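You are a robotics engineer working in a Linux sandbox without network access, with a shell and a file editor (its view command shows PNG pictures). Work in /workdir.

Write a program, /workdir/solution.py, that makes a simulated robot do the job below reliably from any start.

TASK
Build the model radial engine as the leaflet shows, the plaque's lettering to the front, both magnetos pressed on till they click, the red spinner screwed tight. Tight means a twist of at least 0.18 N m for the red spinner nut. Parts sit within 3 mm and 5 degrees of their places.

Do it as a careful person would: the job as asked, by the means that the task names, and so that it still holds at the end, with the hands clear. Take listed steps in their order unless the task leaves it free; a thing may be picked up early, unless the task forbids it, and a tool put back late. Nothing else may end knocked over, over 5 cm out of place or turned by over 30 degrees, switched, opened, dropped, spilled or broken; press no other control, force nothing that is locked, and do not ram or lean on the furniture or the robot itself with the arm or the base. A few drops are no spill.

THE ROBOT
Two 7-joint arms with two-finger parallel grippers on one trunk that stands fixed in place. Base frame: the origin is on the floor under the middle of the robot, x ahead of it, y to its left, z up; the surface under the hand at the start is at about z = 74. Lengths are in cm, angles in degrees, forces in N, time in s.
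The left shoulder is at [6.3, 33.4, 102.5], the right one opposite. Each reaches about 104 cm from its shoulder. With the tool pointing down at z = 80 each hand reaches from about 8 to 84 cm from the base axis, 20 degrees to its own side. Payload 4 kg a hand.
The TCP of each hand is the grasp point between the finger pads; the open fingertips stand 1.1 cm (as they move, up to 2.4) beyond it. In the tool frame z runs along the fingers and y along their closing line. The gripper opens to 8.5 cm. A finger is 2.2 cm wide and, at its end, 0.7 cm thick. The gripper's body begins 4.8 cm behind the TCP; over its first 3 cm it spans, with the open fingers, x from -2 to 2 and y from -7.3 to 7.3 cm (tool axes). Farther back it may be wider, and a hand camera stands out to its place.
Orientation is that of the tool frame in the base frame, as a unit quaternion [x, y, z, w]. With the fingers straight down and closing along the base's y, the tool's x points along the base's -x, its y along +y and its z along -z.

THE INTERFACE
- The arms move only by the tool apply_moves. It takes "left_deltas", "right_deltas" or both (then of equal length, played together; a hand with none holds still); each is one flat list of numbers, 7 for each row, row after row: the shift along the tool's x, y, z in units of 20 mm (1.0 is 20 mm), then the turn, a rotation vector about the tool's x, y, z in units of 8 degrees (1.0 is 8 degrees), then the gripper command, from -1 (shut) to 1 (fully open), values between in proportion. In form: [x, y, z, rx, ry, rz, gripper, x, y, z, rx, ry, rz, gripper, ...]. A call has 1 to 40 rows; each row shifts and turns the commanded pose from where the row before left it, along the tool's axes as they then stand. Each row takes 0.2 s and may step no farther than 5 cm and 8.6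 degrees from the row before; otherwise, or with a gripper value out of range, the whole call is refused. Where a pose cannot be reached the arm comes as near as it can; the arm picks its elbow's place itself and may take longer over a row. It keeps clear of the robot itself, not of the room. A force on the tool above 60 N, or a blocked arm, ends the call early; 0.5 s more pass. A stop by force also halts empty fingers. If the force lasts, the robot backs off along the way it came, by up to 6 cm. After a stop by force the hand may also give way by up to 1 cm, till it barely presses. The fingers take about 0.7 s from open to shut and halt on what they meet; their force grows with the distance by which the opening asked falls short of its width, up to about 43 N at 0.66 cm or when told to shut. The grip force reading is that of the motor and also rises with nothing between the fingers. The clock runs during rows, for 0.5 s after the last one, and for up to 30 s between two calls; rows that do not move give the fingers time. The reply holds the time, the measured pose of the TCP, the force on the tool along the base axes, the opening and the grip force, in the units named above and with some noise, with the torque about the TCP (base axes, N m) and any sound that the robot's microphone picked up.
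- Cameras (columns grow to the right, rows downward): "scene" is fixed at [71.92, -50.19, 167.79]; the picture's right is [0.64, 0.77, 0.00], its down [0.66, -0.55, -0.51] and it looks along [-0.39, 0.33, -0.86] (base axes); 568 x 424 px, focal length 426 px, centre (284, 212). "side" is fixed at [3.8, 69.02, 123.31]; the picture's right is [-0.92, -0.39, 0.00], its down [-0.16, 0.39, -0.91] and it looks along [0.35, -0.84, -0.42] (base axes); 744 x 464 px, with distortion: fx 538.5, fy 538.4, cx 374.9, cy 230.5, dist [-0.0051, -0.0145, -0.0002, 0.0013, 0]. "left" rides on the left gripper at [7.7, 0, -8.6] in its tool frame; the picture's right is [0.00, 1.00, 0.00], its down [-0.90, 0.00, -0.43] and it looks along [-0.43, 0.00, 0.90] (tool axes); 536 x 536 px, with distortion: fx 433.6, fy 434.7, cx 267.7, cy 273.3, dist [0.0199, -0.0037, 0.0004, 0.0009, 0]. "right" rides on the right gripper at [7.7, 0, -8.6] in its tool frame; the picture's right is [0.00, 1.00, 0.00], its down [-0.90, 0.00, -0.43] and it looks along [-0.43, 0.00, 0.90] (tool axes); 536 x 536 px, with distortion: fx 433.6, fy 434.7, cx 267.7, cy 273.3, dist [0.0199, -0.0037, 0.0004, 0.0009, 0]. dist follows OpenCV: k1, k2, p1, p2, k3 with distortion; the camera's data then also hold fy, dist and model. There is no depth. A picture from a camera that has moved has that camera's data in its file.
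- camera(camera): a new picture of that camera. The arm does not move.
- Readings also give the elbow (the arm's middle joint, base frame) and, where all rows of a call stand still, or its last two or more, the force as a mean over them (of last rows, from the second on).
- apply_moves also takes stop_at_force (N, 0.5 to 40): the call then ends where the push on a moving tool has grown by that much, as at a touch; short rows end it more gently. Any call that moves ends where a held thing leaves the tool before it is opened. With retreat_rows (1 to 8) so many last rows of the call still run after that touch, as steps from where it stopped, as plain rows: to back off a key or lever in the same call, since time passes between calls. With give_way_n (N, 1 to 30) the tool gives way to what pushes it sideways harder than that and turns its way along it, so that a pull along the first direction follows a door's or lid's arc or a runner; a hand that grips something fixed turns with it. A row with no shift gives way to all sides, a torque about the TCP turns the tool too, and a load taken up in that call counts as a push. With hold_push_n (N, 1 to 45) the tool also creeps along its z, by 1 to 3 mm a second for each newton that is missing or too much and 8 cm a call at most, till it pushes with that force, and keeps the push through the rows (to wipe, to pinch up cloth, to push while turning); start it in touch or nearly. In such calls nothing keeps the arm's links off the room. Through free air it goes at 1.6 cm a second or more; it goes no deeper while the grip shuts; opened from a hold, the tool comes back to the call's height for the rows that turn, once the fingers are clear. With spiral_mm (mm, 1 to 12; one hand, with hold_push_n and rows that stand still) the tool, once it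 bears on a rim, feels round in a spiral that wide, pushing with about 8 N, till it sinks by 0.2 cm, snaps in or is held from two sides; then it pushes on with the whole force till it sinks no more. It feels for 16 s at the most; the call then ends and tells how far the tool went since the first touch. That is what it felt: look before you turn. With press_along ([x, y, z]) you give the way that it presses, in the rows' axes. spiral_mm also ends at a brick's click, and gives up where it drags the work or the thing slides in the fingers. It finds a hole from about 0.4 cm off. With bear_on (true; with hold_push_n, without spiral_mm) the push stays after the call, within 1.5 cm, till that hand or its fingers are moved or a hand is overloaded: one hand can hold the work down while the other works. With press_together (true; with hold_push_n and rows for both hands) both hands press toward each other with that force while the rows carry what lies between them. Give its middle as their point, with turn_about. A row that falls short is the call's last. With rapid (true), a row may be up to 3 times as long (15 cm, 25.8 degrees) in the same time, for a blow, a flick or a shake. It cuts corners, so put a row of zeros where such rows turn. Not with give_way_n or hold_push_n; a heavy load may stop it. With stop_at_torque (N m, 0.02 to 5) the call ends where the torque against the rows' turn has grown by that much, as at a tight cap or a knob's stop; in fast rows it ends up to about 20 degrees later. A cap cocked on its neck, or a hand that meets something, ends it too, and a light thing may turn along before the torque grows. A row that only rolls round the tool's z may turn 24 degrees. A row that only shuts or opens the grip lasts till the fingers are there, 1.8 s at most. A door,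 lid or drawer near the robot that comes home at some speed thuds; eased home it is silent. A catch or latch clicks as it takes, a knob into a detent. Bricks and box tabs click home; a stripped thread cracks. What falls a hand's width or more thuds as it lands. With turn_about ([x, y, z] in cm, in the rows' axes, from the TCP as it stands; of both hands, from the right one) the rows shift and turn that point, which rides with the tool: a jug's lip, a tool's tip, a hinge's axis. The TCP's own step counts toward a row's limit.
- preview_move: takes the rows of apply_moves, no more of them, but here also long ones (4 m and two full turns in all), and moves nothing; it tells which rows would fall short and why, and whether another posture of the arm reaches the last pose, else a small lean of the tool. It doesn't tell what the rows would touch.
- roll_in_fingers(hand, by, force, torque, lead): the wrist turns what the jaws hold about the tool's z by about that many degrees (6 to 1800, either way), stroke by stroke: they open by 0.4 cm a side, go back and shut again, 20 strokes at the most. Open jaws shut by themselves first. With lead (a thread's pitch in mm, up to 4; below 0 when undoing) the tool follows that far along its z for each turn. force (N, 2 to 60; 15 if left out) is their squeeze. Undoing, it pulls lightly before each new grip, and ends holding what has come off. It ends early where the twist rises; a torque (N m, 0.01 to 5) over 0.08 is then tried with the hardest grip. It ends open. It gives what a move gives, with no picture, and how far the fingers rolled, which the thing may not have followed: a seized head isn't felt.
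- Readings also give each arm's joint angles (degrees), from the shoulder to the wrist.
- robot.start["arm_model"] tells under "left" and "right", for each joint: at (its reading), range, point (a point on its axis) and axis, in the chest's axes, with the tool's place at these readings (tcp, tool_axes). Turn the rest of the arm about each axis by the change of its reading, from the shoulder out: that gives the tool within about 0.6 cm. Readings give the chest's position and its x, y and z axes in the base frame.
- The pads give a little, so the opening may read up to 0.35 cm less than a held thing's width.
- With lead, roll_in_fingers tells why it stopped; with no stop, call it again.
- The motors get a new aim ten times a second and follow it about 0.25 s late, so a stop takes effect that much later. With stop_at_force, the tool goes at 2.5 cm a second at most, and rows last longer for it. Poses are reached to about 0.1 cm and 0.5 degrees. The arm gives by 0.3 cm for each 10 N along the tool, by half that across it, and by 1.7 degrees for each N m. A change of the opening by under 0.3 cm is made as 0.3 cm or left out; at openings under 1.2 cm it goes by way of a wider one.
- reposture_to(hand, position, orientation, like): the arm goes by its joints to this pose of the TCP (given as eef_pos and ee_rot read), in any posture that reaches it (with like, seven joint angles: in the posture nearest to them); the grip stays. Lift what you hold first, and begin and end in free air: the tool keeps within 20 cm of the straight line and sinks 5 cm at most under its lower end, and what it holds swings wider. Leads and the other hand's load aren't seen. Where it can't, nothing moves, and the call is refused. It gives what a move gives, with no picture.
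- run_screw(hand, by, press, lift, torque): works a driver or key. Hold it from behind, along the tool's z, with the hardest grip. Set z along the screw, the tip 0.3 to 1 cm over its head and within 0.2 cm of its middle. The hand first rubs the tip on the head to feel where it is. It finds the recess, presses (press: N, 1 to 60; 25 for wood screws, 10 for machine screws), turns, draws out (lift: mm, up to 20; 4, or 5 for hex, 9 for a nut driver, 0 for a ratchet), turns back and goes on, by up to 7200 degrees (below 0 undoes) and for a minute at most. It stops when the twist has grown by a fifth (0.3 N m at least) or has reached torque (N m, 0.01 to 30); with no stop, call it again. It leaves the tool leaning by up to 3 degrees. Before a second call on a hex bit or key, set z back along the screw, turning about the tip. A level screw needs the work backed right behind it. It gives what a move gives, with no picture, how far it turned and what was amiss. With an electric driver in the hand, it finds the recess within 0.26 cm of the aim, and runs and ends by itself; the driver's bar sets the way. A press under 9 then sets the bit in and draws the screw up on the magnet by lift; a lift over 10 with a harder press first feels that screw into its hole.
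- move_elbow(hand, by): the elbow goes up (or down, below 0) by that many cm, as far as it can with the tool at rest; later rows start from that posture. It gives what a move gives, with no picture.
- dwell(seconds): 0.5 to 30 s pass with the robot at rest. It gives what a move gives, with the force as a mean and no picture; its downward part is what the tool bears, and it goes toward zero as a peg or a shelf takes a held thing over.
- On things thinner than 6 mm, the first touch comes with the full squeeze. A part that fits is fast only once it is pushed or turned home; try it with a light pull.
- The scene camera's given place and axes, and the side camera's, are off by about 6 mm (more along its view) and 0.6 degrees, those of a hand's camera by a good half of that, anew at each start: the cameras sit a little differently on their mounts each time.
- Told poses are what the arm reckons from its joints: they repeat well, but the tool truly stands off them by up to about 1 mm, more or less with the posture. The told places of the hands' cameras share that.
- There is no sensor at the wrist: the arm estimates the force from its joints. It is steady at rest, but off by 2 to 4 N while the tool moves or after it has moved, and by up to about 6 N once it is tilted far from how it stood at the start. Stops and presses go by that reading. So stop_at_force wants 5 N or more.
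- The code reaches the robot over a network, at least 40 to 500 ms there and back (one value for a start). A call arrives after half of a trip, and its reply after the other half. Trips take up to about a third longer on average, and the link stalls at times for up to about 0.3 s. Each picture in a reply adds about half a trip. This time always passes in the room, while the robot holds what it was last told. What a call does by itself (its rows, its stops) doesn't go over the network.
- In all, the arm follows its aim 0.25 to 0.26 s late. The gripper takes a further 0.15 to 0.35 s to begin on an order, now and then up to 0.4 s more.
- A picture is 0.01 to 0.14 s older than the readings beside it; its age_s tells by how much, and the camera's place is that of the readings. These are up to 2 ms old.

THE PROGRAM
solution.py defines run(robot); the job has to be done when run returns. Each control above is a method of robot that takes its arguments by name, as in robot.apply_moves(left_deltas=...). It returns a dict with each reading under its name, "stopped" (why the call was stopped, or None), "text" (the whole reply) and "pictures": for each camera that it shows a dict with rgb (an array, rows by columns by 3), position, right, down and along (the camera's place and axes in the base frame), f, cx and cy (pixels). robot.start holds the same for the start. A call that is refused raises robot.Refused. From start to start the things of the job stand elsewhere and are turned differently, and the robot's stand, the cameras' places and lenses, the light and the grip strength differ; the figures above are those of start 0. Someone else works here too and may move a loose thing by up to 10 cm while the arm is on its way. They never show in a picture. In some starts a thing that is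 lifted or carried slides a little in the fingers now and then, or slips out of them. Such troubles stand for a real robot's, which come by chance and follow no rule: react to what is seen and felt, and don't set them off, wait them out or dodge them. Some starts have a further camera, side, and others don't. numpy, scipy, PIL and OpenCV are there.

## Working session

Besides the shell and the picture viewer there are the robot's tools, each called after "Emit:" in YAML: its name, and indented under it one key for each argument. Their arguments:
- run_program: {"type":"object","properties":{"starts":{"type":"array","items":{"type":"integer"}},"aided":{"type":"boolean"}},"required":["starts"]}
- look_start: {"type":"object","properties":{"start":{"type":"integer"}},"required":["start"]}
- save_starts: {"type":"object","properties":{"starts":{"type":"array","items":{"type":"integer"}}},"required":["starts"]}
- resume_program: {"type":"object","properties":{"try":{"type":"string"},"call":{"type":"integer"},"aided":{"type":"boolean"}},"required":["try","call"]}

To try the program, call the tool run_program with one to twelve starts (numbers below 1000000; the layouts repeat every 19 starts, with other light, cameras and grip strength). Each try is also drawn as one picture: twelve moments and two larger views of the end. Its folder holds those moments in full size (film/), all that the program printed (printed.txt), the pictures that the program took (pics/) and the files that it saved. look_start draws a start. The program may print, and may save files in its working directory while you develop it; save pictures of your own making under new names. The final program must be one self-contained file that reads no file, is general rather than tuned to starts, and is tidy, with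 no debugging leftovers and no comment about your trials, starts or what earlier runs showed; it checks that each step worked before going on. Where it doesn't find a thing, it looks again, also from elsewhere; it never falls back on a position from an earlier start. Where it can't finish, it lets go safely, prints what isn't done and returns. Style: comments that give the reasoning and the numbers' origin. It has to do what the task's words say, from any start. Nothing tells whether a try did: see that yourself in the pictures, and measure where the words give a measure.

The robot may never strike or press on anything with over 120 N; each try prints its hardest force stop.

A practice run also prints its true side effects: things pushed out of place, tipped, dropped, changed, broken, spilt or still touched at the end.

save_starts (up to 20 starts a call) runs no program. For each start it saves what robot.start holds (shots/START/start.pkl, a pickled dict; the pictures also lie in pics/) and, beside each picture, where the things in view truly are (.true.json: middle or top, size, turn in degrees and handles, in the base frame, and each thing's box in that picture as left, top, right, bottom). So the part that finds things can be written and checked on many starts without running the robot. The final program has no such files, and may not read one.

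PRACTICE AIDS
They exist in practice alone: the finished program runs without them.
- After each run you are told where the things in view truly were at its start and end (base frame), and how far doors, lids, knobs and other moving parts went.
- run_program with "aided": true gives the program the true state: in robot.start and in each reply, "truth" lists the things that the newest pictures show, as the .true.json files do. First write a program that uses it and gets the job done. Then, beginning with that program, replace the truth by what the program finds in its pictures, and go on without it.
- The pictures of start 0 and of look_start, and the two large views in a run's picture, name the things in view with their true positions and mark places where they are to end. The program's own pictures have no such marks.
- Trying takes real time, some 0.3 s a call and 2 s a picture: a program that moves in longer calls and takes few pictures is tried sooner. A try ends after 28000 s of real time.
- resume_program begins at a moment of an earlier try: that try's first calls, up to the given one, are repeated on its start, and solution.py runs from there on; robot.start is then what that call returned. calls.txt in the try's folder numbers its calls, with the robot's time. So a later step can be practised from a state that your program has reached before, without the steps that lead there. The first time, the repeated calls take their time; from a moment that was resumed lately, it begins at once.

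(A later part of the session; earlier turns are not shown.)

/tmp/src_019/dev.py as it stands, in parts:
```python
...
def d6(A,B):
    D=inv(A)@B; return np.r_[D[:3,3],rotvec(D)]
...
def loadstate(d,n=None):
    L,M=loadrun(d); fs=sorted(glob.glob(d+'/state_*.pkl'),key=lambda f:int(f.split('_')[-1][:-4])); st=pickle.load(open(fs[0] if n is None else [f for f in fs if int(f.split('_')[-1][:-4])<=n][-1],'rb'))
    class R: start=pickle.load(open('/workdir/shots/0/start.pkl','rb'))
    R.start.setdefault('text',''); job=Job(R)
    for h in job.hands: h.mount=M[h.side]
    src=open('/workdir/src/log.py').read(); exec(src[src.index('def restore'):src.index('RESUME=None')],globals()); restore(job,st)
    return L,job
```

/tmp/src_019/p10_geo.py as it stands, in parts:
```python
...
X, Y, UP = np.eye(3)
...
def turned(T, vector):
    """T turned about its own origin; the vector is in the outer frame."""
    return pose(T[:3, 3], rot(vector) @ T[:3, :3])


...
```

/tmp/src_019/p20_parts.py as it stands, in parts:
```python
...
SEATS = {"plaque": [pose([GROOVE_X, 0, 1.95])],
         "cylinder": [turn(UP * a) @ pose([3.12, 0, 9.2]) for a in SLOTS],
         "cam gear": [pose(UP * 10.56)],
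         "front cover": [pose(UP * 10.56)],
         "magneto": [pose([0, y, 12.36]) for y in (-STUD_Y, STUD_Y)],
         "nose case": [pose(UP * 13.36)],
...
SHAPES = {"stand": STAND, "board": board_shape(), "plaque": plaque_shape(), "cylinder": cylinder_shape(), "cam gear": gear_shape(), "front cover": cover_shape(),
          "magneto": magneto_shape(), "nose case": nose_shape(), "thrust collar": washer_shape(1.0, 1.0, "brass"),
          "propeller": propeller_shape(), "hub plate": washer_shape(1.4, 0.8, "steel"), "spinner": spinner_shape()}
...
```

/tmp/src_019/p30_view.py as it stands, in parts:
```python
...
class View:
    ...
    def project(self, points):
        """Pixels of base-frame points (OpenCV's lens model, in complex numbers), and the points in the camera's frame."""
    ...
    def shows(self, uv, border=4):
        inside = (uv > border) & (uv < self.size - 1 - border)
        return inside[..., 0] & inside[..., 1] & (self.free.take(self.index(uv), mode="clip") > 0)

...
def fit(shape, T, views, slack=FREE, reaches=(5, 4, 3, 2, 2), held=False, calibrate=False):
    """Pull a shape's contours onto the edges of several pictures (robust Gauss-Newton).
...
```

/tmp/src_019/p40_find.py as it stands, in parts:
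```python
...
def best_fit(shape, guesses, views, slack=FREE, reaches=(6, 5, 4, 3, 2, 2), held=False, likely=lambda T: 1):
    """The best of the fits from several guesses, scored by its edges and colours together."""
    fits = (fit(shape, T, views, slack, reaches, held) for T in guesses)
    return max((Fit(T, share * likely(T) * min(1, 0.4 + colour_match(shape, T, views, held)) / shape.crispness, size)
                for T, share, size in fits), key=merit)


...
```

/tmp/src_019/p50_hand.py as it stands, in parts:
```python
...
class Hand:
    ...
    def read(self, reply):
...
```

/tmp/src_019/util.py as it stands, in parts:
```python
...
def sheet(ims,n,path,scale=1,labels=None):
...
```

```bash
cd /workdir; sed -n 270,530p src/p70_job.py; cat src/log.py; cat /tmp/e.py /tmp/t.sh /tmp/s.sh /tmp/p2.py; cat build.sh
```

```text
            (plan_setting_down(bench, hands, other, thing) for thing in things for other in bench.loose
             if other is not thing and other.distance(thing.hull).min() < 3))
        return next(filter(None, plans), None)

    def pick(self, plan, views):
        hand, thing, self.doing = self.hand, plan.thing, plan

        def tool():
            return thing.T @ plan.spin @ inv(plan.held)
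        hand.travel(shifted(tool(), UP * 3 + plan.aside), shifted(tool(), UP * 3), gap=opening(plan.width))
        # It may have been moved while the hand was on its way.
        view = self.bench.unobstructed([self.picture()], thing.hull[:, 2].max())[0]
        found = fit(thing.shape, thing.T, [view], (0.1, 0.1, 0.02, 1, 1, 2))
        if found.score < 0.6 * SURE * thing.shape.crispness and found.size > 25:
            self.lose(thing)
        thing.T = fit(thing.shape, thing.T, [view, view] + views, (0.1, 0.1, 0.005, 0.1, 0.1, 2)).T
        thing.tried.append(tool())
        if hand.feel(shifted(tool(), UP * 2.7), tool(), step=0.4) and apart(hand.T, tool()) > 0.25:
            raise Trouble("a finger landed on something")
        hand.command = -1.0
        hand.play(hand.still(4))
        if not -min(0.4, plan.width / 2) < hand.gap - plan.width < 0.18:
            raise Trouble("the fingers shut to %.1f cm" % hand.gap)
        held = inv(hand.T) @ thing.T @ plan.spin
        held[1, 3] = plan.held[1, 3]  # the pads centre it
        way = way_in(self.bench, thing, hand.T, plan.width) or [UP * 3, UP * 3 + plan.aside]
        self.bench.loose.remove(thing)
        hand.carried, hand.load = Thing(thing.name, held), hand.gap
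        hand.go(*(shifted(hand.T, step) for step in [UP * 0.5, *way]), step=1.6)

    def let_go(self):
        hand = self.hand
        hand.open_to(opening(hand.gap))
        hand.go(shifted(hand.T, UP * 3), step=1)

    def set_down(self, goal):
        hand, part = self.hand, self.hand.carried
        hand.travel(shifted(goal, UP * 3) @ inv(part.T))
        self.picture()
        hand.feel(shifted(goal, UP) @ inv(part.T), shifted(goal, -UP * 0.1) @ inv(part.T), step=0.3)
        self.bench.loose.append(Thing(part.name, hand.T @ part.T))
        self.let_go()

    def bring(self):
        """Carry the part over the stand and measure that. Returns the part's goal in the stand's frame, and the picture."""
        bench, part = self.bench, self.hand.carried
        for _ in range(4):
            goal = inv(bench.stand.T) @ self.doing.goal
            view = self.overview(yaw_and_lean(self.doing.goal @ inv(part.T))[0])
            if self.measure_stand([view]):
                self.doing = self.doing._replace(goal=bench.stand.T @ goal)
                return goal, view
            self.find_stand()
            plan = redirect(bench, self.doing, seat_goals(bench, part.name))
            if not plan:
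                raise Trouble("the stand has been moved, and this grip no longer suits it")
            self.doing = plan
        raise Trouble("the stand cannot be measured")

    def insert(self):
        """Lower the carried part onto its seat, feeling for the opening. Returns its goal in the stand's frame."""
        hand, part, stand = self.hand, self.hand.carried, self.bench.stand
        entry = ENTRIES.get(part.name, SHAFT_TOP - self.doing.seat[2, 3])

        def tool(height, twist=0):
            return stand.T @ goal @ pose(nudge + UP * height, rot(UP * twist)) @ inv(part.T)

        def height():
            return (hand.T @ part.T - stand.T @ goal)[2, 3]

        def lower(rim, aside=np.eye(4)):
            """Slowly past this height, so that a miss is a light touch. Returns the height reached."""
            hand.feel(tool(height()) @ aside, tool(rim + 0.45) @ aside)
            hand.feel(tool(max(rim - 0.8, -0.1)) @ aside, step=0.07, force=TOUCH - 1)
            return height()

        def gone_in():
            # The spinner sinks just 0.28 cm before its thread bears, and a slide in the fingers can hide
            # the 0.7 cm of the plaque or the 0.9 of a magneto. So compare these with a sure miss.
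            if part.name == "spinner" or misses and entry < 1:
                rim = lower(entry, pose([0.33, 0.38, 0]))
                hand.go(shifted(hand.T, UP))
                return lower(rim) < rim - (0.15 if part.name == "spinner" else 0.35)
            rim = entry - 1.5 * (part.name == "front cover")  # which is hollow that deep
            if lower(rim) < rim - CHAMFER and part.name == "cylinder":
                self.picture()  # caught on the rim, it may swing in the fingers before the arm feels it
            return height() < rim - CHAMFER and angle((hand.T @ part.T)[:3, 2], UP) < 6

        def came_to_rest():
            for twist in (0, 2.5, -2.5, 5, -5, 8, -8):
                if twist:  # the cover's holes have missed the studs
                    hand.go(tool(height() + 0.2), tool(height() + 0.2, twist))
                if height() > 0.6:
                    hand.feel(tool(0.5, twist), step=0.25)
                touched = hand.feel(tool(-0.7, twist), step=0.1)
                if height() < 0.7 or part.name != "front cover":
                    return touched
            raise Trouble("it does not go over the studs")
        misses = 0
        for nudge in nudges(part.name):
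            if misses % 4 == 0:
                goal, overview = self.bring()
                hand.travel(tool(entry + 1.2))
            self.measure_stand([self.picture(), overview])
            if angle(part.T[:3, 2], self.doing.held[:3, 2]) > 9:
                raise Trouble("it has swung in the fingers")
            if not gone_in():
                misses += 1
            elif part.name not in ("magneto", "spinner") and not came_to_rest():
                misses = 0  # nothing bears it: the stand has been moved
            elif part.name == "cylinder" and height() > 0.7:
                raise Trouble("it binds in its slot")  # whereas a part that binds on the shaft slides home once it is let go
            else:
                return goal
            hand.go(shifted(hand.T, UP * max(1.2, entry + 0.6 - height())), step=1)
        raise Trouble("it does not go in")

    def press_home(self):
        """A magneto snaps onto its stud at about 10 N; push fits take up to 24 N."""
        for force in (12, 24):
            self.hand.feel(shifted(self.hand.T, -UP * 1.5), step=0.1, force=force)
            if "snap" in self.hand.heard:
                return
        raise Trouble("it does not click")

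    def screw(self, seat):
        """Run the spinner down its thread until the wrist feels the full twist, and see that it is home."""
        hand, shape, home = self.hand, self.hand.carried.shape, self.bench.stand.T @ seat
        above = (hand.T @ hand.carried.T - home)[2, 3]
        grip, torque, tight = shifted(hand.T, -UP * above), TIGHT, False
        hand.carried = None
        for _ in range(10):
            way = -1 if tight else 1  # tight before it is home, it has gone on askew: back it off
            reply = hand.read(self.robot.roll_in_fingers(hand=hand.side, by=240 + 600 * way, force=15, lead=way * THREAD_PITCH, torque=torque))
            hand.command, tight = hand.gap / 4.25 - 1, way > 0 and "rose to the torque" in reply["text"]
            guesses = [shifted(home, UP * z) for z in (above, max(above - 0.29 * way, 0))]
            above = (best_fit(shape, guesses, [self.picture()], (0.02, 0.02, 0.5, 0.01, 0.01, 0.01), (4, 3, 2, 2)).T - home)[2, 3]
            if above < 0.25 and tight:
                hand.go(shifted(hand.T, UP * 4), step=1)
                return
            if above < 0.05:
                torque = 0.8 * TIGHT  # weak fingers may slip before they feel the full twist
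            hand.go(shifted(grip, UP * above))
        raise Trouble("it does not come tight")

    def fit_on(self):
        hand, name = self.hand, self.hand.carried.name
        hand.heard = ""
        goal = self.insert()
        if name == "magneto":
            self.press_home()
        if name == "spinner":
            self.screw(goal)
        else:
            self.let_go()
            self.check_seated(name, goal)
        self.bench.fill(name, self.doing.seat)

    def check_seated(self, name, seat):
        """A glance from where the hand is; if that leaves a doubt, a proper look from three sides."""
        bench = self.bench
        part = Thing(name, bench.stand.T @ seat)
        top = part.hull[:, 2].max()
        if name != "plaque":  # which one picture cannot tell from its groove
            found = best_fit(part.shape, [part.T], bench.unobstructed([self.picture()], top), (0.3, 0.3, 1e-3, 0.5, 0.5, 5))
            if found.score > SURE and apart(found.T, part.T) < 0.13 and in_place(name, found.T, part.T):
                return
        views = self.look_at(part.middle, 20, 3)
        self.measure_stand(views)
        home, views = bench.stand.T @ seat, bench.unobstructed(views, top)
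        at_home = best_fit(part.shape, [home], views, (0.05, 0.05, 0.05, 0.3, 0.3, 0.3), (3, 2, 2)).score
        guesses = [shifted(home, UP * z) for z in span(0, 3, 0.4)] + [turned(home, UP * a) for a in (-12, -6, 6, 12)]
        found = best_fit(part.shape, guesses, views, (0.5, 0.5, 1, 5, 5, 20))
        # It was felt to go home, so it takes a clearly better fit elsewhere to undo it.
        if found.score > max(SURE, 1.4 * at_home) and not in_place(name, found.T, home):
            bench.loose.append(Thing(name, found.T))
            raise Trouble("it is not down on its seat")
        if max(at_home, found.score * in_place(name, found.T, home)) < 0.55 * SURE:
            raise Lost("it has fallen off", part.middle)

    def step(self, name):
        """One move toward fitting a part of this kind."""
        bench = self.bench
        things = sorted((thing for thing in bench.loose[::-1] if thing.name == name), key=lambda thing: thing.tilt // 40)
        if not things:
            return self.hunt(name)
        # One that lies under the engine, or may really do so, comes first: each further part would hem it in more.
        urgent = [thing for thing in things if thing.doubtful or bench.under_engine(thing)]
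        plan = self.plan(urgent) or self.plan(things)
        thing = plan.thing if plan else things[0]
        self.use(plan.hand if plan else self.nearest_hand(thing.middle))
        views = self.examine(thing)
        plan = self.plan([thing] if thing.name == name else things)
        if not plan:
            raise Trouble("no way to grip it")
        if plan.hand is self.hand and plan.thing is thing:
            self.pick(plan, views)
            self.set_down(plan.goal) if plan.seat is None else self.fit_on()

    def recover(self):
        """Get the hand clear and empty: what it still holds is set down on a free spot."""
        hand, bench = self.hand, self.bench
        if not hand.carried:
            hand.open_to(opening(hand.gap))
        hand.feel(hand.raised(hand.T), force=20)
        if hand.carried:
            thing = self.doing.thing
            goals = spot_goals(bench, thing, free_spots(bench, self.hands, thing), rests([0]))
            plan = redirect(bench, self.doing._replace(held=hand.carried.T), goals) or redirect(bench, self.doing, goals)
            self.set_down(plan.goal if plan else thing.T @ self.doing.spin)

    def fit_one(self, name):
        """Step on, and mend what goes wrong, until one more part of this kind is on its seat."""
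        empty, troubles, trouble = len(self.bench.seats[name]), collections.Counter(), None
        for _ in range(16):
            try:
                if trouble:
                    self.recover()
                if isinstance(trouble, Lost):
                    self.look_around(trouble.place)
                    if self.bench.missing(name):
                        self.hunt(name)
                trouble = None
                self.step(name)
            except Trouble as new:
                print("%s: %s" % (name, new))
                trouble = new
                troubles[str(new)] += 1
            if len(self.bench.seats[name]) < empty:
                return
            if troubles["it is not to be seen"] > 1 or troubles["no way to grip it"] > 3:
                break
        raise Trouble("the %s could not be fitted" % name)

    def build(self):
        self.survey()
        for name, seats in SEATS.items():
            for _ in seats:
                self.fit_one(name)


def run(robot):
    job = Job(robot)
    try:
        job.build()
        print("The engine is built.")
    except (Trouble, robot.Refused) as trouble:
        seats = job.bench.seats if job.bench else SEATS
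        print("Stopped: %s. Not fitted: %s." % (trouble, ", ".join("%d %s" % (len(seats[n]), n) for n in seats if seats[n])))
        with contextlib.suppress(Trouble, robot.Refused):
            job.recover()
    with contextlib.suppress(Trouble, robot.Refused):
        job.hand.park()


# ======== development logging (not part of the final program) ========
import json, pickle, time, os, sys, traceback
np.set_printoptions(precision=2, suppress=True, linewidth=200)
NAMES={'engine cylinder':'cylinder','brass plaque':'plaque','wooden propeller':'propeller'}
def d6(A,B):
    D=inv(A)@B; return np.r_[D[:3,3],rotvec(D)]
class Spy:
    def __init__(s,robot): s.r=robot; s.start=robot.start; s.Refused=robot.Refused; s.n=0; s.t=0; s.truth=None; s.f=open('trace.txt','w'); s.t0=time.time(); s.wait=0; s.pics=[]; s.by=collections.Counter()
    def say(s,*a): print('%d %.0fs'%(s.n,s.t),*a,file=s.f,flush=True)
    def __getattr__(s,name):
        def call(**k):
            t0=time.time()
            try: r=getattr(s.r,name)(**k)
            except s.Refused as e: s.say('REFUSED',name,e); raise
            s.wait+=time.time()-t0; s.by[name]+=round(time.time()-t0,1)
            s.n+=1; s.t=r.get('time_s',s.t); s.truth=r.get('truth') or s.truth
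            x=' | '.join(l for l in r['text'].split('\n') if l and not 'allow a turn' in l and not l.startswith(('left_','right_','chest','time_s','truth')))
            if name!='camera' and (x or name!='apply_moves'): s.say('  <',name,x.replace('; the commanded pose now lies on the row\'s line, as far along as the tool got','').replace('the force on the tool changed by as much as was asked','force')[:260])
            return r
        return call
def watch(spy,job):
    G=globals(); say=spy.say
    def wrapfit(name):
        f=G[name]
        def g(shape,T,views,*a,**k):
            r=f(shape,T,views,*a,**k); who=sys._getframe(1).f_code.co_name
            if who in ('best','fitted','pick','check_seated','screw','calibrate','examine','seated') and not (who=='examine' and not a):
                T0=T if name=='fit' else T[0]
                say('   ',who,'%.2f/%d'%(r.score,r.size),np.r_[(r.T-T0)[:3,3],rotvec(r.T@inv(T0))] if who=='best' else d6(T0,r.T))
            return r
        G[name]=g
    wrapfit('fit'); wrapfit('best_fit')
    def after(cls,name,fn,before=None):
        f=getattr(cls,name)
        def g(self,*a,**k):
            if before: before(self,*a)
            r=f(self,*a,**k)
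            if fn: fn(self,r,*a)
            return r
        setattr(cls,name,g)
    def pic(h,v):
        who=[sys._getframe(i).f_code.co_name for i in (3,4)]
        spy.pics.append(dict(n=spy.n,tag=who[0]+'/'+who[1],side=h.side,T=h.T.tolist(),gap=h.gap,truth=spy.truth,carried=h.carried and (h.carried.name,h.carried.T.tolist()),
            stand=job.bench.stand.T.tolist() if job.bench and job.bench.stand.T is not None else None)); json.dump(spy.pics,open('log.json','w'))
        say('  pic',len(spy.pics)-1,who[0])
    after(Hand,'picture',pic)
    def feel(h,r,*p):
        who=sys._getframe(2).f_code.co_name
        if r or who!='travel': say('    feel',who,r,'left',(h.T-p[-1])[:3,3],'F',h.force,'gap',h.gap)
    after(Hand,'feel',feel)
    def trav(h,r,*p):
        if apart(h.T,p[-1])>.3 or norm(rotvec(inv(h.T)@p[-1]))>1.5: say('SHORT travel',d6(p[-1],h.T),h.joints)
    after(Hand,'travel',trav)
    def th(t): return '%s %s tilt %d'%(t.name,t.middle,t.tilt)
    def plan(j,p,things):
        if not p: return things and say('NO PLAN',[th(t) for t in things])
        a=p.thing.T@p.spin@inv(p.held); b=p.goal@inv(p.held)
        say(' plan',th(p.thing),'%s c%.1f w%.1f lean %d>%d'%(p.hand.side,p.cost,p.width,np.sign(a[2,0])*angle(a[:3,2],-UP),np.sign(b[2,0])*angle(b[:3,2],-UP)),'held',p.held[:3,3],'aside' if norm(p.aside) else '',
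            'RELAY '+th(Thing(p.thing.name,p.goal)) if p.seat is None else 'seat %s'%p.seat[:2,3])
    after(Job,'plan',plan)
    def ident(b,r,name,place,views,but=None):
        if but: say('    identify %.2f/%d'%(r.score,r.size),apply(r.T,but.shape.middle)-but.middle,'tilt %d'%angle(r.T[:3,2],UP),'h %.2f'%b.height(but.shape,r.T))
    after(Bench,'identify',ident)
    def miss(b,r,*a): say(' found',' ; '.join(n+' '+' '.join('%.2f'%f.score for f in sorted(v,key=merit,reverse=True)[:len(b.seats[n])+1]) for n,v in b.debug.items() if v))
    after(Bench,'find_missing',miss)
    after(Bench,'find_big',lambda b,r,name,*a:say(' big',name,['%.2f %s'%(f.score,f.T[:2,3]) for f in r]))
    after(Job,'calibrate',lambda j,r,h:say(' mount',h.side,d6(np.eye(4),h.mount.error),j.bench.stand.T[:3,3]))
    f=G['lettering']; G['lettering']=lambda *a:(say('    lettering',f(*a)),f(*a))[1]
    fs=G['follow_slide']
    def slide(part,view):
        T,m=part.T,part.middle; fs(part,view); say('      slid',part.middle-m,rotvec(part.T@inv(T)))
    G['follow_slide']=slide
    def save(j,name):
        b=j.bench; say('STEP',name,'real %d wait %d'%(time.time()-spy.t0,spy.wait))
        pickle.dump(dict(n=spy.n,front=b.front,stand=b.stand.T,boards=[t.T for t in b.boards],fix=[t.T for t in b.fixtures],loose=[(t.name,t.T) for t in b.loose],
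            seats={n:[i for i,s in enumerate(SEATS[n]) if any(s is x for x in v)] for n,v in b.seats.items()},hand=j.hands.index(j.hand),
            mounts=[(h.mount.error,h.mount.offsets,h.mount.white,h.command) for h in j.hands]),open('state_%d.pkl'%spy.n,'wb'))
    after(Job,'step',None,save)
def restore(job,st):
    job.bench=b=Bench(st['front']); b.stand.T=st['stand']; b.boards=[Thing('board',T) for T in st['boards']]; b.fixtures=[Thing('rails',T,RAILS) for T in st['fix']]
    b.loose=[Thing(*t) for t in st['loose']]; job.hand=job.hands[st['hand']]
    for h,m in zip(job.hands,st['mounts']): h.mount.error,h.mount.offsets,h.mount.white,h.command=m
    for n in SEATS:
        for i,s in enumerate(SEATS[n]):
            if i not in st['seats'][n]: b.fill(n,s)
RESUME=None
_run=run
def run(robot):
    spy=Spy(robot); init=Job.__init__
    def start(job,r):
        init(job,r); watch(spy,job)
        if RESUME:
            st=pickle.loads(RESUME); restore(job,st); spy.n=st['n']; job.survey=lambda:None
    Job.__init__=start
    import builtins
    globals()['print']=lambda *a,**k:(builtins.print(*a,**k) if k else (builtins.print(spy.n,*a),spy.say('PRINT',*a)))
    try: _run(spy)
    except Exception: print(traceback.format_exc()[-900:])
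    spy.say('END real %d wait %d'%(time.time()-spy.t0,spy.wait),{k:int(v) for k,v in spy.by.items()},len(spy.pics))
import glob
def sub(p,a,b):
    p='/workdir/src/'+p; p=glob.glob(p+'*')[0]; s=open(p).read(); assert s.count(a)==1,(p,a,s.count(a)); open(p,'w').write(s.replace(a,b))
def between(p,a,b,new):
    p='/workdir/src/'+p; p=glob.glob(p+'*')[0]; s=open(p).read(); i=s.index(a); j=s.index(b,i) if b else len(s); open(p,'w').write(s[:i]+new+s[j:])
#!/bin/bash
# usage: t.sh run from to
awk -v a=$2 -v b=$3 '$1>=a && $1<=b' /workdir/runs/$1/trace.txt | grep -v -e 'reposture_to $' -e 'pic [0-9]* look_at' -e ' examine ' -e '^[0-9]* [0-9]*s     pick ' | sed -e 's/  */ /g' -e 's/\[ /[/g' -e 's/-0\. /0 /g' -e 's/ 0\. / 0 /g' -e 's/measure_//' -e 's/apply_moves //' -e 's/^\([0-9]*\) [0-9]*s/\1/' | cut -c1-${4:-150}
#!/bin/bash
# short story of a run
/tmp/t.sh $1 ${2:-0} ${3:-9999} 170 | grep -e ' plan ' -e 'feel lower True' -e 'came_to_rest True' -e PRINT -e ' check_seated [0-9]' -e ' found' -e identify -e 'NO PLAN' -e SHORT -e REFUSED -e heard -e 'pick True' | awk '{ if ($2=="plan") { if (prev=="identify") print } else if ($2!="identify" || substr($3,1,4)<0.33) print; prev=$2 }' | sed -e 's/ F \[.*//' -e 's/feel //' -e 's/True left//' -e 's/check_seated/chk/' | cut -c1-${4:-120}
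exec(open('/workdir/src/dev.py').read())
class R: start=pickle.load(open('/workdir/shots/0/start.pkl','rb'))
R.start.setdefault('text','')
hands=[Hand(R,'left'),Hand(R,'right')]
def wi(p,a):
    w=way_in(b,p.thing,a,p.width); e=p.thing.middle[0]-b.front
    return '' if e>10 else ' e%d:'%e+('h%.0f+%d'%(w[0][2],w[1][0]) if w else 'NONE')
def desc(p):
    a=p.thing.T@p.spin@inv(p.held); b=p.goal@inv(p.held)
    return '%s c%.1f w%.1f d%.1f %d>%d%s'%(p.hand.side[0],p.cost,p.width,fingertip(p.width)-apply(p.held,[q[0] for q in PINCHES[p.thing.name] if q[2]==p.width][0])[2],np.sign(a[2,0])*angle(a[:3,2],-UP),np.sign(b[2,0])*angle(b[:3,2],-UP),(' aside' if norm(p.aside)>0 else '')+wi(p,a))
def simulate(b):
    o=[]
    for name in SEATS:
        while b.seats[name]:
            things=sorted([t for t in b.loose if t.name==name],key=lambda t:t.tilt); t0=time.time()
            if not things: o.append('NO '+name); break
            for k in range(4):
                p=next(filter(None,(plan_fitting(b,hands,t) for t in things)),None)
                if p: break
                q=next(filter(None,(plan_setting_down(b,hands,t) for t in things)),None)
                if not q: break
                o.append('[relay %d>%d %s]'%(q.thing.tilt,angle(q.goal[:3,2],UP),desc(q))); q.thing.T=q.goal; things=[q.thing]
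                if q.thing.tilt<45: T=turned(q.goal,swing(q.goal[:3,2],UP)); q.thing.T=shifted(T,-UP*b.height(q.thing.shape,T))
            if not p: o.append('FAIL '+name); b.seats[name].pop(); continue
            o.append('%s %s%s'%(name[:3],desc(p),' SLOW%d'%(time.time()-t0) if time.time()-t0>12 else '')); b.loose.remove(p.thing); b.fill(name,p.seat)
    return '; '.join(o)
if __name__=='__main__':
  for i in sys.argv[1:]:
    L,job=loadstate('/workdir/runs/'+i); b=job.bench
    print(i,simulate(b),flush=True)
#!/bin/sh
cd /workdir; cat src/p[0-9]*.py $1 > solution.py
```

```bash
cd /workdir; for r in 48 49 50 51 55 56 60 64 66; do echo $r $(ls runs/019_start$r | wc -l) $(ls runs/019_start$r/pics 2>/dev/null| wc -l) $(tail -1 runs/019_start$r/trace.txt 2>/dev/null | cut -c1-100); done; ls runs/019_start52 | grep -v state_; cat src/dev.py
```

```text
48 5 56 68 136s pic 23 look_at
49 5 42 49 104s < reposture_to
50 5 56 67 131s pic 23 look_at
51 5 56 66 142s pic 23 look_at
55 5 56 66 137s pic 23 look_at
56 5 48 57 115s < apply_moves head pan, tilt: [-8.0, 55.5]
60 5 56 66 148s pic 23 look_at
64 5 42 48 108s < reposture_to
66 5 56 66 151s pic 23 look_at
calls.txt
film
film.png
log.json
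pics
printed.txt
solution.py
trace.txt
import glob,json,sys,time,pickle,os
sys.path.insert(0,'/workdir/src')
from util import load,sheet,tri,onz
for _f in sorted(glob.glob('/workdir/src/p[0-9]*.py')): exec(compile(open(_f).read(),_f,'exec'))
from scipy.optimize import least_squares
np.set_printoptions(precision=3,suppress=True,linewidth=170)
def draw(view,shape,T,zoom=4,half=None,dots=True):
    rows=shape.contours(apply(inv(T),view.camera[:3,3])); _,uv,_,n,w=view.trace(rows,T)
    c=(uv.min(0)+uv.max(0))/2; h=half or int(np.ptp(uv,axis=0).max()/2+12)
    if zoom>20: zoom=zoom/(2*h)
    M=np.array([[zoom,0,(h-c[0])*zoom],[0,zoom,(h-c[1])*zoom]],float); S=int(round(2*h*zoom))
    im=cv2.warpAffine(view.rgb,M,(S,S),flags=cv2.INTER_CUBIC)
    if dots:
      for p,ww in zip(uv@M[:,:2].T+M[:,2],w):
        if ww>0: cv2.circle(im,tuple((p*8).round().astype(int)),5,(0,255,0),-1,cv2.LINE_8,3)
    return im
def ortho(view,T,xs,ys,res=.02):
    x=np.arange(*xs,res); y=np.arange(*ys,res)[::-1]
    P=np.stack([*np.meshgrid(x,y),np.zeros((len(y),len(x)))],-1)
    uv=view.project(apply(T,P))[0].astype(np.float32)
    return cv2.remap(view.rgb,uv[...,0],uv[...,1],cv2.INTER_CUBIC)
def ticks(im,xs,ys,res,step=.5):
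    im=im.copy()
    for x in np.arange(np.ceil(xs[0]/step)*step,xs[1],step):
        for y in np.arange(np.ceil(ys[0]/step)*step,ys[1],step):
            p=(int(round((x-xs[0])/res)),int(round(im.shape[0]-1-(y-ys[0])/res)))
            cv2.circle(im,p,2 if abs(x)+abs(y)<1e-6 else 1,(255,0,0) if abs(x-round(x))+abs(y-round(y))<1e-6 else (0,255,0),-1)
    return im
def loadrun(d):
    L=json.load(open(d+'/log.json')); F=[f for f in sorted(glob.glob(d+'/pics/*.png'),key=lambda f:int(f.split('/')[-1].split('_')[0])) if '/000_' not in f]
    M={'left':Mount(),'right':Mount()}
    class Lazy(dict):
        def __missing__(l,k): l['view']=View(load(l['file']),M[l['side']],np.array(l['T']),l['gap']); return l['view']
    return [Lazy(l,file=f) for l,f in zip(L,F[-len(L):])],M
def tune(build,par,free,items,rounds=4,slack=FREE,calibrate=False,reaches=(3,2,2)):
    """items: list of [T,views]; joint GN on shape params with poses (and mounts) marginalised"""
    for it in range(rounds):
        sh=build(**par); dS=[build(**{**par,k:par[k]+1e-4}) for k in free]
        H=np.eye(len(free))*20; g=np.zeros(len(free)); sc=[]
        for item in items:
            item[0],s,_=fit(sh,item[0],item[1],slack,reaches,calibrate=calibrate); sc.append(s); T=item[0]
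            Js,os_,ws=[],[],[]
            for v in item[1]:
                eye=apply(inv(T),v.camera[:3,3]); rows=sh.outlines(eye); vis=(rows[:,6]>0)&sh.unhidden(rows[:,:3],eye); rows=rows[vis]
                P,uv,local,n,w=v.trace(rows,T); o,worth=v.nearest_edges(uv,n,reaches[0] if it<rounds-2 else 2)
                ic=np.c_[n,-(n*local[:,:2]/local[:,2:]).sum(1)]*v.focal[0]/local[:,2:]; iw=ic@v.camera[:3,:3].T
                Jp=np.stack([(np.clip((d[vis,:3]-rows[:,:3])/1e-4,-3,3)@T[:3,:3].T*iw).sum(1) if len(d)==len(vis) else 0*o for d in (d.outlines(eye) for d in dS)],1)
                Js.append(np.c_[Jp,iw,np.radians(np.cross(P-T[:3,3],iw)),-ic,-np.radians(np.cross(local,ic))]); os_.append(o); ws.append(w*worth/(1+(o/(2 if it<rounds-2 else 1))**2)**2)
            J=np.concatenate(Js);o=np.concatenate(os_);w=np.concatenate(ws);k=len(free)
            A=(J.T*w)@J+np.diag(np.r_[np.zeros(k),np.array([*slack,*((.35,)*6 if calibrate else (1e-5,)*6)],float)**-2]); b=(J.T*w)@o
            H+=A[:k,:k]-A[:k,k:]@np.linalg.solve(A[k:,k:],A[k:,:k]); g+=b[:k]-A[:k,k:]@np.linalg.solve(A[k:,k:],b[k:])
        d=np.linalg.solve(H,g)
        for k_,x in zip(free,d): par[k_]=round(float(par[k_]+x),3)
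    print(np.round(sc,2),par)
    return par
NAMES={'engine cylinder':'cylinder','brass plaque':'plaque','wooden propeller':'propeller'}
def truepose(t):
    n=NAMES.get(t['name'],t['name']); c=np.array(t['centre'],float)
    if n=='engine stand': return n,pose([*(c-2.4*flat(t['yaw']-90))[:2],74],rot(UP*(t['yaw']-90)))
    if n=='cylinder': return n,pose(c,rot(UP*t['yaw']))@pose([-2.98,0,-.15])
    return n,pose([*c[:2],t['foot_top_z'][0]],rot(UP*(t['yaw']-90)))
def calibrated(d):
    L,M=loadrun(d); S={}
    for side in M:
        ls=[l for l in L if l['tag']=='stand' and l['side']==side]
        if not ls: continue
        S[side]=fit(STAND,truepose(ls[-1]['truth'][0])[1],[l['view'] for l in ls],(1,1,.03,.001,.001,5),(14,12,10,8,8,6,6,5,4,3,3,2,2),calibrate=True)
        sv=[l['view'] for l in L if l['tag']=='survey' and l['side']==side]
        if sv: M[side].white=bench_colour(sv)
    return L,M,S
DATA=sorted(glob.glob('/workdir/runs/00[67]_*'))

os.system('rm -f /workdir/v/a.png')
def d6(A,B):
    D=inv(A)@B; return np.r_[D[:3,3],rotvec(D)]
import inspect,re
def params(f): return {k:p.default for k,p in inspect.signature(f).parameters.items() if p.default is not inspect._empty}
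def freeze(f,par):
    p='/workdir/src/p20_parts.py'; s=open(p).read()
    s=re.sub(r'def %s\(.*\):'%f.__name__,'def %s(%s):'%(f.__name__,', '.join('%s=%s'%kv for kv in par.items())),s); open(p,'w').write(s)
def sub(p,a,b):
    p='/workdir/src/'+p; p=glob.glob(p+'*')[0]; s=open(p).read(); assert s.count(a)==1,(p,a,s.count(a)); open(p,'w').write(s.replace(a,b))
def loadstate(d,n=None):
    L,M=loadrun(d); fs=sorted(glob.glob(d+'/state_*.pkl'),key=lambda f:int(f.split('_')[-1][:-4])); st=pickle.load(open(fs[0] if n is None else [f for f in fs if int(f.split('_')[-1][:-4])<=n][-1],'rb'))
    class R: start=pickle.load(open('/workdir/shots/0/start.pkl','rb'))
    R.start.setdefault('text',''); job=Job(R)
    for h in job.hands: h.mount=M[h.side]
    src=open('/workdir/src/log.py').read(); exec(src[src.index('def restore'):src.index('RESUME=None')],globals()); restore(job,st)
    return L,job
```

```bash
cd /workdir; /tmp/s.sh 019_start52 0 9999 130
```

```text
93 found propeller 0.85 ; front cover 0.68 ; spinner 0.71 ; cylinder 0.54 0.45 0.46 0.44 0.43 0.50 0.38 0.12 ; magneto 0.56 0.55 0
103 plan plaque [65.95 24.97 76.14] tilt 0 left c2.2 w5.6 lean 5>5 held [0.52 0 2.87] seat [10.08 0 ]
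119 lower  [0.01 0.04 0.17]
120 came_to_rest  [0. 0.05 0.77]
129 chk 0.60/300 [0.01 0.03 -0.01 -0.08 0.06 -0.33]
129 chk 0.61/303 [-0.04 0.02 -0.02 -0.35 1.03 -0.56]
135 plan cylinder [44.83 23.59 76.26] tilt 0 left c1.5 w2.3 lean 12>12 held [2.05 0 2.05] seat [0.69 3.04]
153 came_to_rest  [0.02 0 0.76]
156 chk 0.42/325 [0.02 -0.03 0 0.03 0.55 -0.04]
161 plan cylinder [56. 36.89 76.19] tilt 0 left c1.5 w2.3 lean 12>11 held [2.05 0 2.05] seat [-3.12 0 ]
178 came_to_rest  [0.03 0.03 0.76]
181 chk 0.54/325 [0. 0.02 0 0.1 0.25 -0.06]
187 plan cylinder [46.34 32.38 76.24] tilt 0 left c1.5 w2.3 lean 12>12 held [2.05 0 2.05] seat [-1.95 2.44]
202 lower  [0.03 0.02 0.38]
208 came_to_rest  [-0.02 0.19 0.44]
209 came_to_rest  [-0.03 0.19 1.63]
209 PRINT cylinder: it binds in its slot
223 plan cylinder [47.54 5.74 75.34] tilt 0 left c1.5 w2.3 lean 12>12 held [2.05 0 2.05] seat [-1.95 2.44]
241 came_to_rest  [0.12 0.08 0.83]
244 chk 0.50/325 [-0.01 -0.13 0 0.03 0.18 0.15]
249 plan cylinder [63.27 17.79 76.07] tilt 0 left c1.5 w2.3 lean 12>11 held [2.05 0 2.05] seat [-1.95 -2.44]
257 < heard: thud | stopped in row 5 (left hand): the held thing left the tool; the commanded pose is now the measured one
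257 PRINT cylinder: it slipped out of the fingers
269 found cylinder 0.51
275 plan cylinder [65.01 31.93 76.09] tilt 0 left c1.9 w2.3 lean 11>11 held [2.05 0 2.05] seat [-1.95 -2.44]
292 came_to_rest  [-0.01 -0.04 1.27]
295 chk 0.28/324 [-0.01 0.03 0 -0.01 -0.31 0.07]
301 identify 0.04/452 [-3.13 0.88 -0.05] tilt 178 h -0.19
301 PRINT cylinder: it is no longer where it was
312 found cylinder 0.45
318 plan cylinder [55.69 29.41 76.15] tilt 0 left c2.2 w2.3 lean 12>12 held [2.05 0 2.05] seat [2.81 1.35]
339 came_to_rest  [0.06 0.05 0.72]
342 chk 0.56/325 [0.04 0.03 0 -0.08 0.61 -0.06]
347 plan cylinder [52.35 13.23 75.17] tilt 91 left c5.0 w6.0 lean -3>61 held [-0.3 3. 1.77] RELAY cylinder [47.5 10. 75.64] tilt 2
366 plan cylinder [47.49 10.48 75.49] tilt 0 right c2.1 w2.3 lean 12>11 held [2.05 0 2.05] seat [0.69 -3.04]
372 plan cylinder [47.58 10.63 75.37] tilt 0 right c2.1 w2.3 lean 11>11 held [2.05 0 2.05] seat [0.69 -3.04]
389 came_to_rest  [0.01 0.05 0.82]
392 chk 0.33/324 [-0.03 0.01 0 -0.09 0.1 0.02]
398 plan cylinder [65.57 20.57 76.34] tilt 179 left c4.2 w6.0 lean -36>54 held [-0.18 -3. 1.15] RELAY cylinder [47.5 10. 75.27] ti
420 plan cylinder [47.56 9.97 75.17] tilt 90 left c3.8 w6.0 lean -48>42 held [0.5 -3. 1.75] RELAY cylinder [47.5 10. 75.36] tilt 0
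440 plan cylinder [47.39 10.04 75.34] tilt 0 right c3.0 w2.3 lean 0>0 held [2.1 0 1.61] seat [2.81 -1.35]
458 came_to_rest  [-0.03 0.01 0.82]
461 chk 0.04/29 [-0.05 0 0 0.01 0 0.07]
468 chk 0.44/1013 [0. 0.01 0.03 0.06 -0.12 -0.05]
468 chk 0.43/1012 [0.01 0.02 0.04 0.5 -0.41 -0.18]
473 plan cam gear [65.7 -22.16 75.6 ] tilt 0 right c2.4 w3.8 lean 30>29 held [-0.91 0 2.53] seat [0. 0.]
490 came_to_rest  [-0.01 0.03 0.8 ]
493 chk 0.33/78 [0 0.03 0 -0.04 0.03 0.03]
498 plan front cover [63.58 -13.1 76.23] tilt 0 right c1.4 w7.2 lean 29>29 held [-0.58 0 2.06] seat [0. 0.]
514 came_to_rest  [0.03 0.03 0.74]
517 chk 0.43/229 [-0.05 -0.03 0 -0.18 -0.02 -0.61]
522 plan magneto [55.7 -20.45 75.98] tilt 0 right c1.2 w1.8 lean -11>-11 held [0.25 0 3.11] seat [0. -2.57]
537 < heard: snap
541 chk 0.43/95 [0.01 -0.06 0 0.06 0.06 0.08]
546 plan magneto [55.67 -13.4 75.95] tilt 0 right c1.3 w1.8 lean -6>-6 held [0.13 0 3.26] seat [0. 2.57]
562 < heard: snap | stopped in row 11 (right hand): force
565 chk 0.50/95 [-0.02 -0.12 0 0.2 -0.01 0.01]
570 plan nose case [63.37 -30.78 75.96] tilt 0 right c1.1 w3.0 lean 0>0 held [0. 0 2.49] seat [0. 0.]
586 came_to_rest  [0.01 -0.05 0.75]
589 chk 0.45/86 [0.02 -0.04 0 0.08 0.06 0.02]
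594 plan thrust collar [45.83 -30.57 75.32] tilt 0 right c1.2 w2.0 lean 0>0 held [0. 0 2.61] seat [0. 0.]
610 came_to_rest  [-0.03 -0.02 0.74]
613 chk 0.44/67 [0.02 -0.02 0 0.05 0.03 -0.04]
618 plan propeller [71.38 -21.99 75.5 ] tilt 0 right c0.9 w2.8 lean 0>0 held [0. 0 2.53] seat [0. 0.]
634 came_to_rest  [0.01 0 0.73]
637 chk 0.90/121 [0. 0.05 0 -0.02 -0.16 0.08]
642 plan hub plate [44.31 -10.87 74.95] tilt 31 right c1.9 w2.8 lean 13>-17 held [0.14 0 2.56] seat [0. 0.]
659 came_to_rest  [-0.04 -0.03 0.79]
662 chk 0.46/84 [0. -0.08 0 0.3 0.02 -0.03]
667 plan spinner [51.88 -33.85 76.39] tilt 0 right c1.2 w2.8 lean 0>0 held [0. 0 2.51] seat [0. 0.]
681 lower  [-0.03 0 0.81]
684 lower  [-0.01 -0.05 0.44]
693 PRINT The engine is built.
```

```bash
cd /workdir; /tmp/t.sh 019_start52 676 700 260; cat runs/019_start52/printed.txt | tail -5; cat > /tmp/a.py <<'E'
exec(open('/workdir/src/dev.py').read())
for run in ('019_start52','019_start53','018_start46'):
    L,job=loadstate('/workdir/runs/'+run,9999); b=job.bench
    ims=[]
    for k in range(len(L)-12,len(L)):
        l=L[k]; v=l['view']
        if l['stand'] is None: continue
        S=np.array(l['stand']); home=S@SEATS['propeller'][0]
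        if not v.shows(v.project(home[:3,3])[0]): continue
        f=best_fit(SHAPES['propeller'],[turned(home,UP*a) for a in (-8,-4,0,4,8)],[v],(.02,.02,.02,.01,.01,10))
        s=fit(b.stand.shape,S,[v],(1,1,.02,1e-3,1e-3,5),(6,4,3,2,2))
        print(run,k,l['n'],l['tag'],'%.2f/%d'%(f.score,f.size),d6(home,f.T)[5].round(2),'stand %.2f'%s.score,d6(S,s.T)[[0,1,5]])
        ims.append(v.rgb)
    if run.endswith('52'): sheet(ims[-6:],'/workdir/v/a.png',3) if False else cv2.imwrite('/workdir/v/a.png',np.vstack([np.hstack(ims[-6:-3]),np.hstack(ims[-3:])])[:,:,::-1])
E
OMP_NUM_THREADS=1 python3 /tmp/a.py
```

```text
676 pic 182 overview
676 best 0.42/55 [0 0 0.39 -0.02 0.01 0 ]
676 best 0.44/56 [0.35 0.02 0.06 0.05 26.99 0 ]
676 slid [-0.02 0.02 -0.02] [0.02 1.1 -0.01]
676 fitted 0.48/365 [0.04 -0.03 0.01 0 0. 0.31]
679 pic 183 insert
679 best 0.48/56 [0.02 0 0.4 0.01 0.01 0 ]
679 best 0.40/56 [0.36 0.01 0.06 0.02 26.5 0 ]
679 slid [0. 0 0.] [0 0 0.]
679 fitted 0.44/901 [-0.02 0 0 0. 0 -0.13]
680 feel lower False left [0 0.04 -0.04] F [-1.8 -2.3 -1.3] gap 2.84
681 < stopped in row 14 (right hand): force
681 feel lower True left [-0.03 0 0.81] F [-0.9 -1.8 -0.4] gap 2.84
683 feel lower False left [0.02 -0.07 -0.05] F [-1. -2.4 -0.1] gap 2.84
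684 < stopped in row 12 (right hand): force
684 feel lower True left [-0.01 -0.05 0.44] F [-0.9 -1.1 -0.6] gap 2.84
685 < roll_in_fingers fingers rolled: 840.0 | strokes: 6
686 pic 184 screw
686 screw 0.27/85 [0. 0 -0.45 0 0 0 ]
688 < roll_in_fingers fingers rolled: 710.0 | strokes: 7
689 pic 185 screw
689 screw 0.23/86 [0 -0.01 -0.19 0 0 0 ]
691 < roll_in_fingers fingers rolled: 568.0 | strokes: 6 | stopped: the twist at the wrist rose to the torque asked for
692 pic 186 screw
692 screw 0.41/88 [0.02 0.01 -0.04 0 0 0. ]
693 PRINT The engine is built.
695 END real 4264 wait 3335 {'apply_moves': 2215, 'camera': 332, 'reposture_to': 99, 'roll_in_fingers': 688} 187
209 cylinder: it binds in its slot
257 cylinder: it slipped out of the fingers
301 cylinder: it is no longer where it was
693 The engine is built.
019_start52 176 652 overview/bring 0.54/175 0.41 stand 0.43 [-0.027  0.056 -0.104]
019_start52 177 655 insert/fit_on 0.48/154 -0.01 stand 0.33 [ 0.006  0.011 -0.071]
019_start52 178 662 check_seated/fit_on 0.27/155 0.16 stand 0.46 [0.008 0.039 0.009]
019_start52 182 676 overview/bring 0.32/193 0.32 stand 0.48 [ 0.041 -0.027  0.31 ]
019_start52 183 679 insert/fit_on 0.45/178 0.14 stand 0.39 [-0.035 -0.014 -0.112]
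019_start52 184 686 screw/fit_on 0.30/172 0.02 stand 0.40 [-0.014 -0.007 -0.195]
019_start52 185 689 screw/fit_on 0.23/158 7.76 stand 0.39 [-0.016 -0.008 -0.119]
019_start52 186 692 screw/fit_on 0.14/155 7.96 stand 0.38 [-0.006 -0.062  0.016]
019_start53 140 529 overview/bring 0.71/197 -0.77 stand 0.48 [-0.036 -0.     0.008]
019_start53 141 532 insert/fit_on 0.62/165 -0.79 stand 0.43 [ 0.018  0.017 -0.045]
019_start53 142 539 check_seated/fit_on 0.38/165 -0.73 stand 0.47 [ 0.042 -0.014 -0.146]
019_start53 146 553 overview/bring 0.23/177 -0.69 stand 0.56 [ 0.018 -0.005 -0.021]
019_start53 147 556 insert/fit_on 0.44/175 -0.76 stand 0.46 [ 0.029 -0.028  0.143]
019_start53 148 563 screw/fit_on 0.28/157 -0.81 stand 0.45 [-0.007  0.023 -0.129]
019_start53 149 566 screw/fit_on 0.27/157 -0.82 stand 0.45 [-0.014  0.02  -0.127]
019_start53 150 569 screw/fit_on 0.31/163 -1.02 stand 0.45 [-0.007  0.005 -0.068]
018_start46 177 664 overview/bring 0.67/176 -1.03 stand 0.48 [0.029 0.002 0.019]
018_start46 178 667 insert/fit_on 0.48/161 -1.12 stand 0.40 [-0.039  0.002 -0.074]
018_start46 179 674 check_seated/fit_on 0.38/160 -1.09 stand 0.48 [-0.002 -0.007 -0.007]
018_start46 183 690 overview/bring 0.35/182 -1.11 stand 0.53 [-0.013  0.015 -0.046]
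018_start46 184 693 insert/fit_on 0.33/164 -3.55 stand 0.48 [-0.007 -0.031  0.189]
018_start46 185 700 screw/fit_on 0.42/173 -1.21 stand 0.41 [-0.028 -0.005 -0.095]
018_start46 186 703 screw/fit_on 0.43/171 -1.19 stand 0.38 [-0.035 -0.011 -0.044]
018_start46 187 706 screw/fit_on 0.29/148 -1.53 stand 0.43 [-0.033  0.011 -0.156]
```

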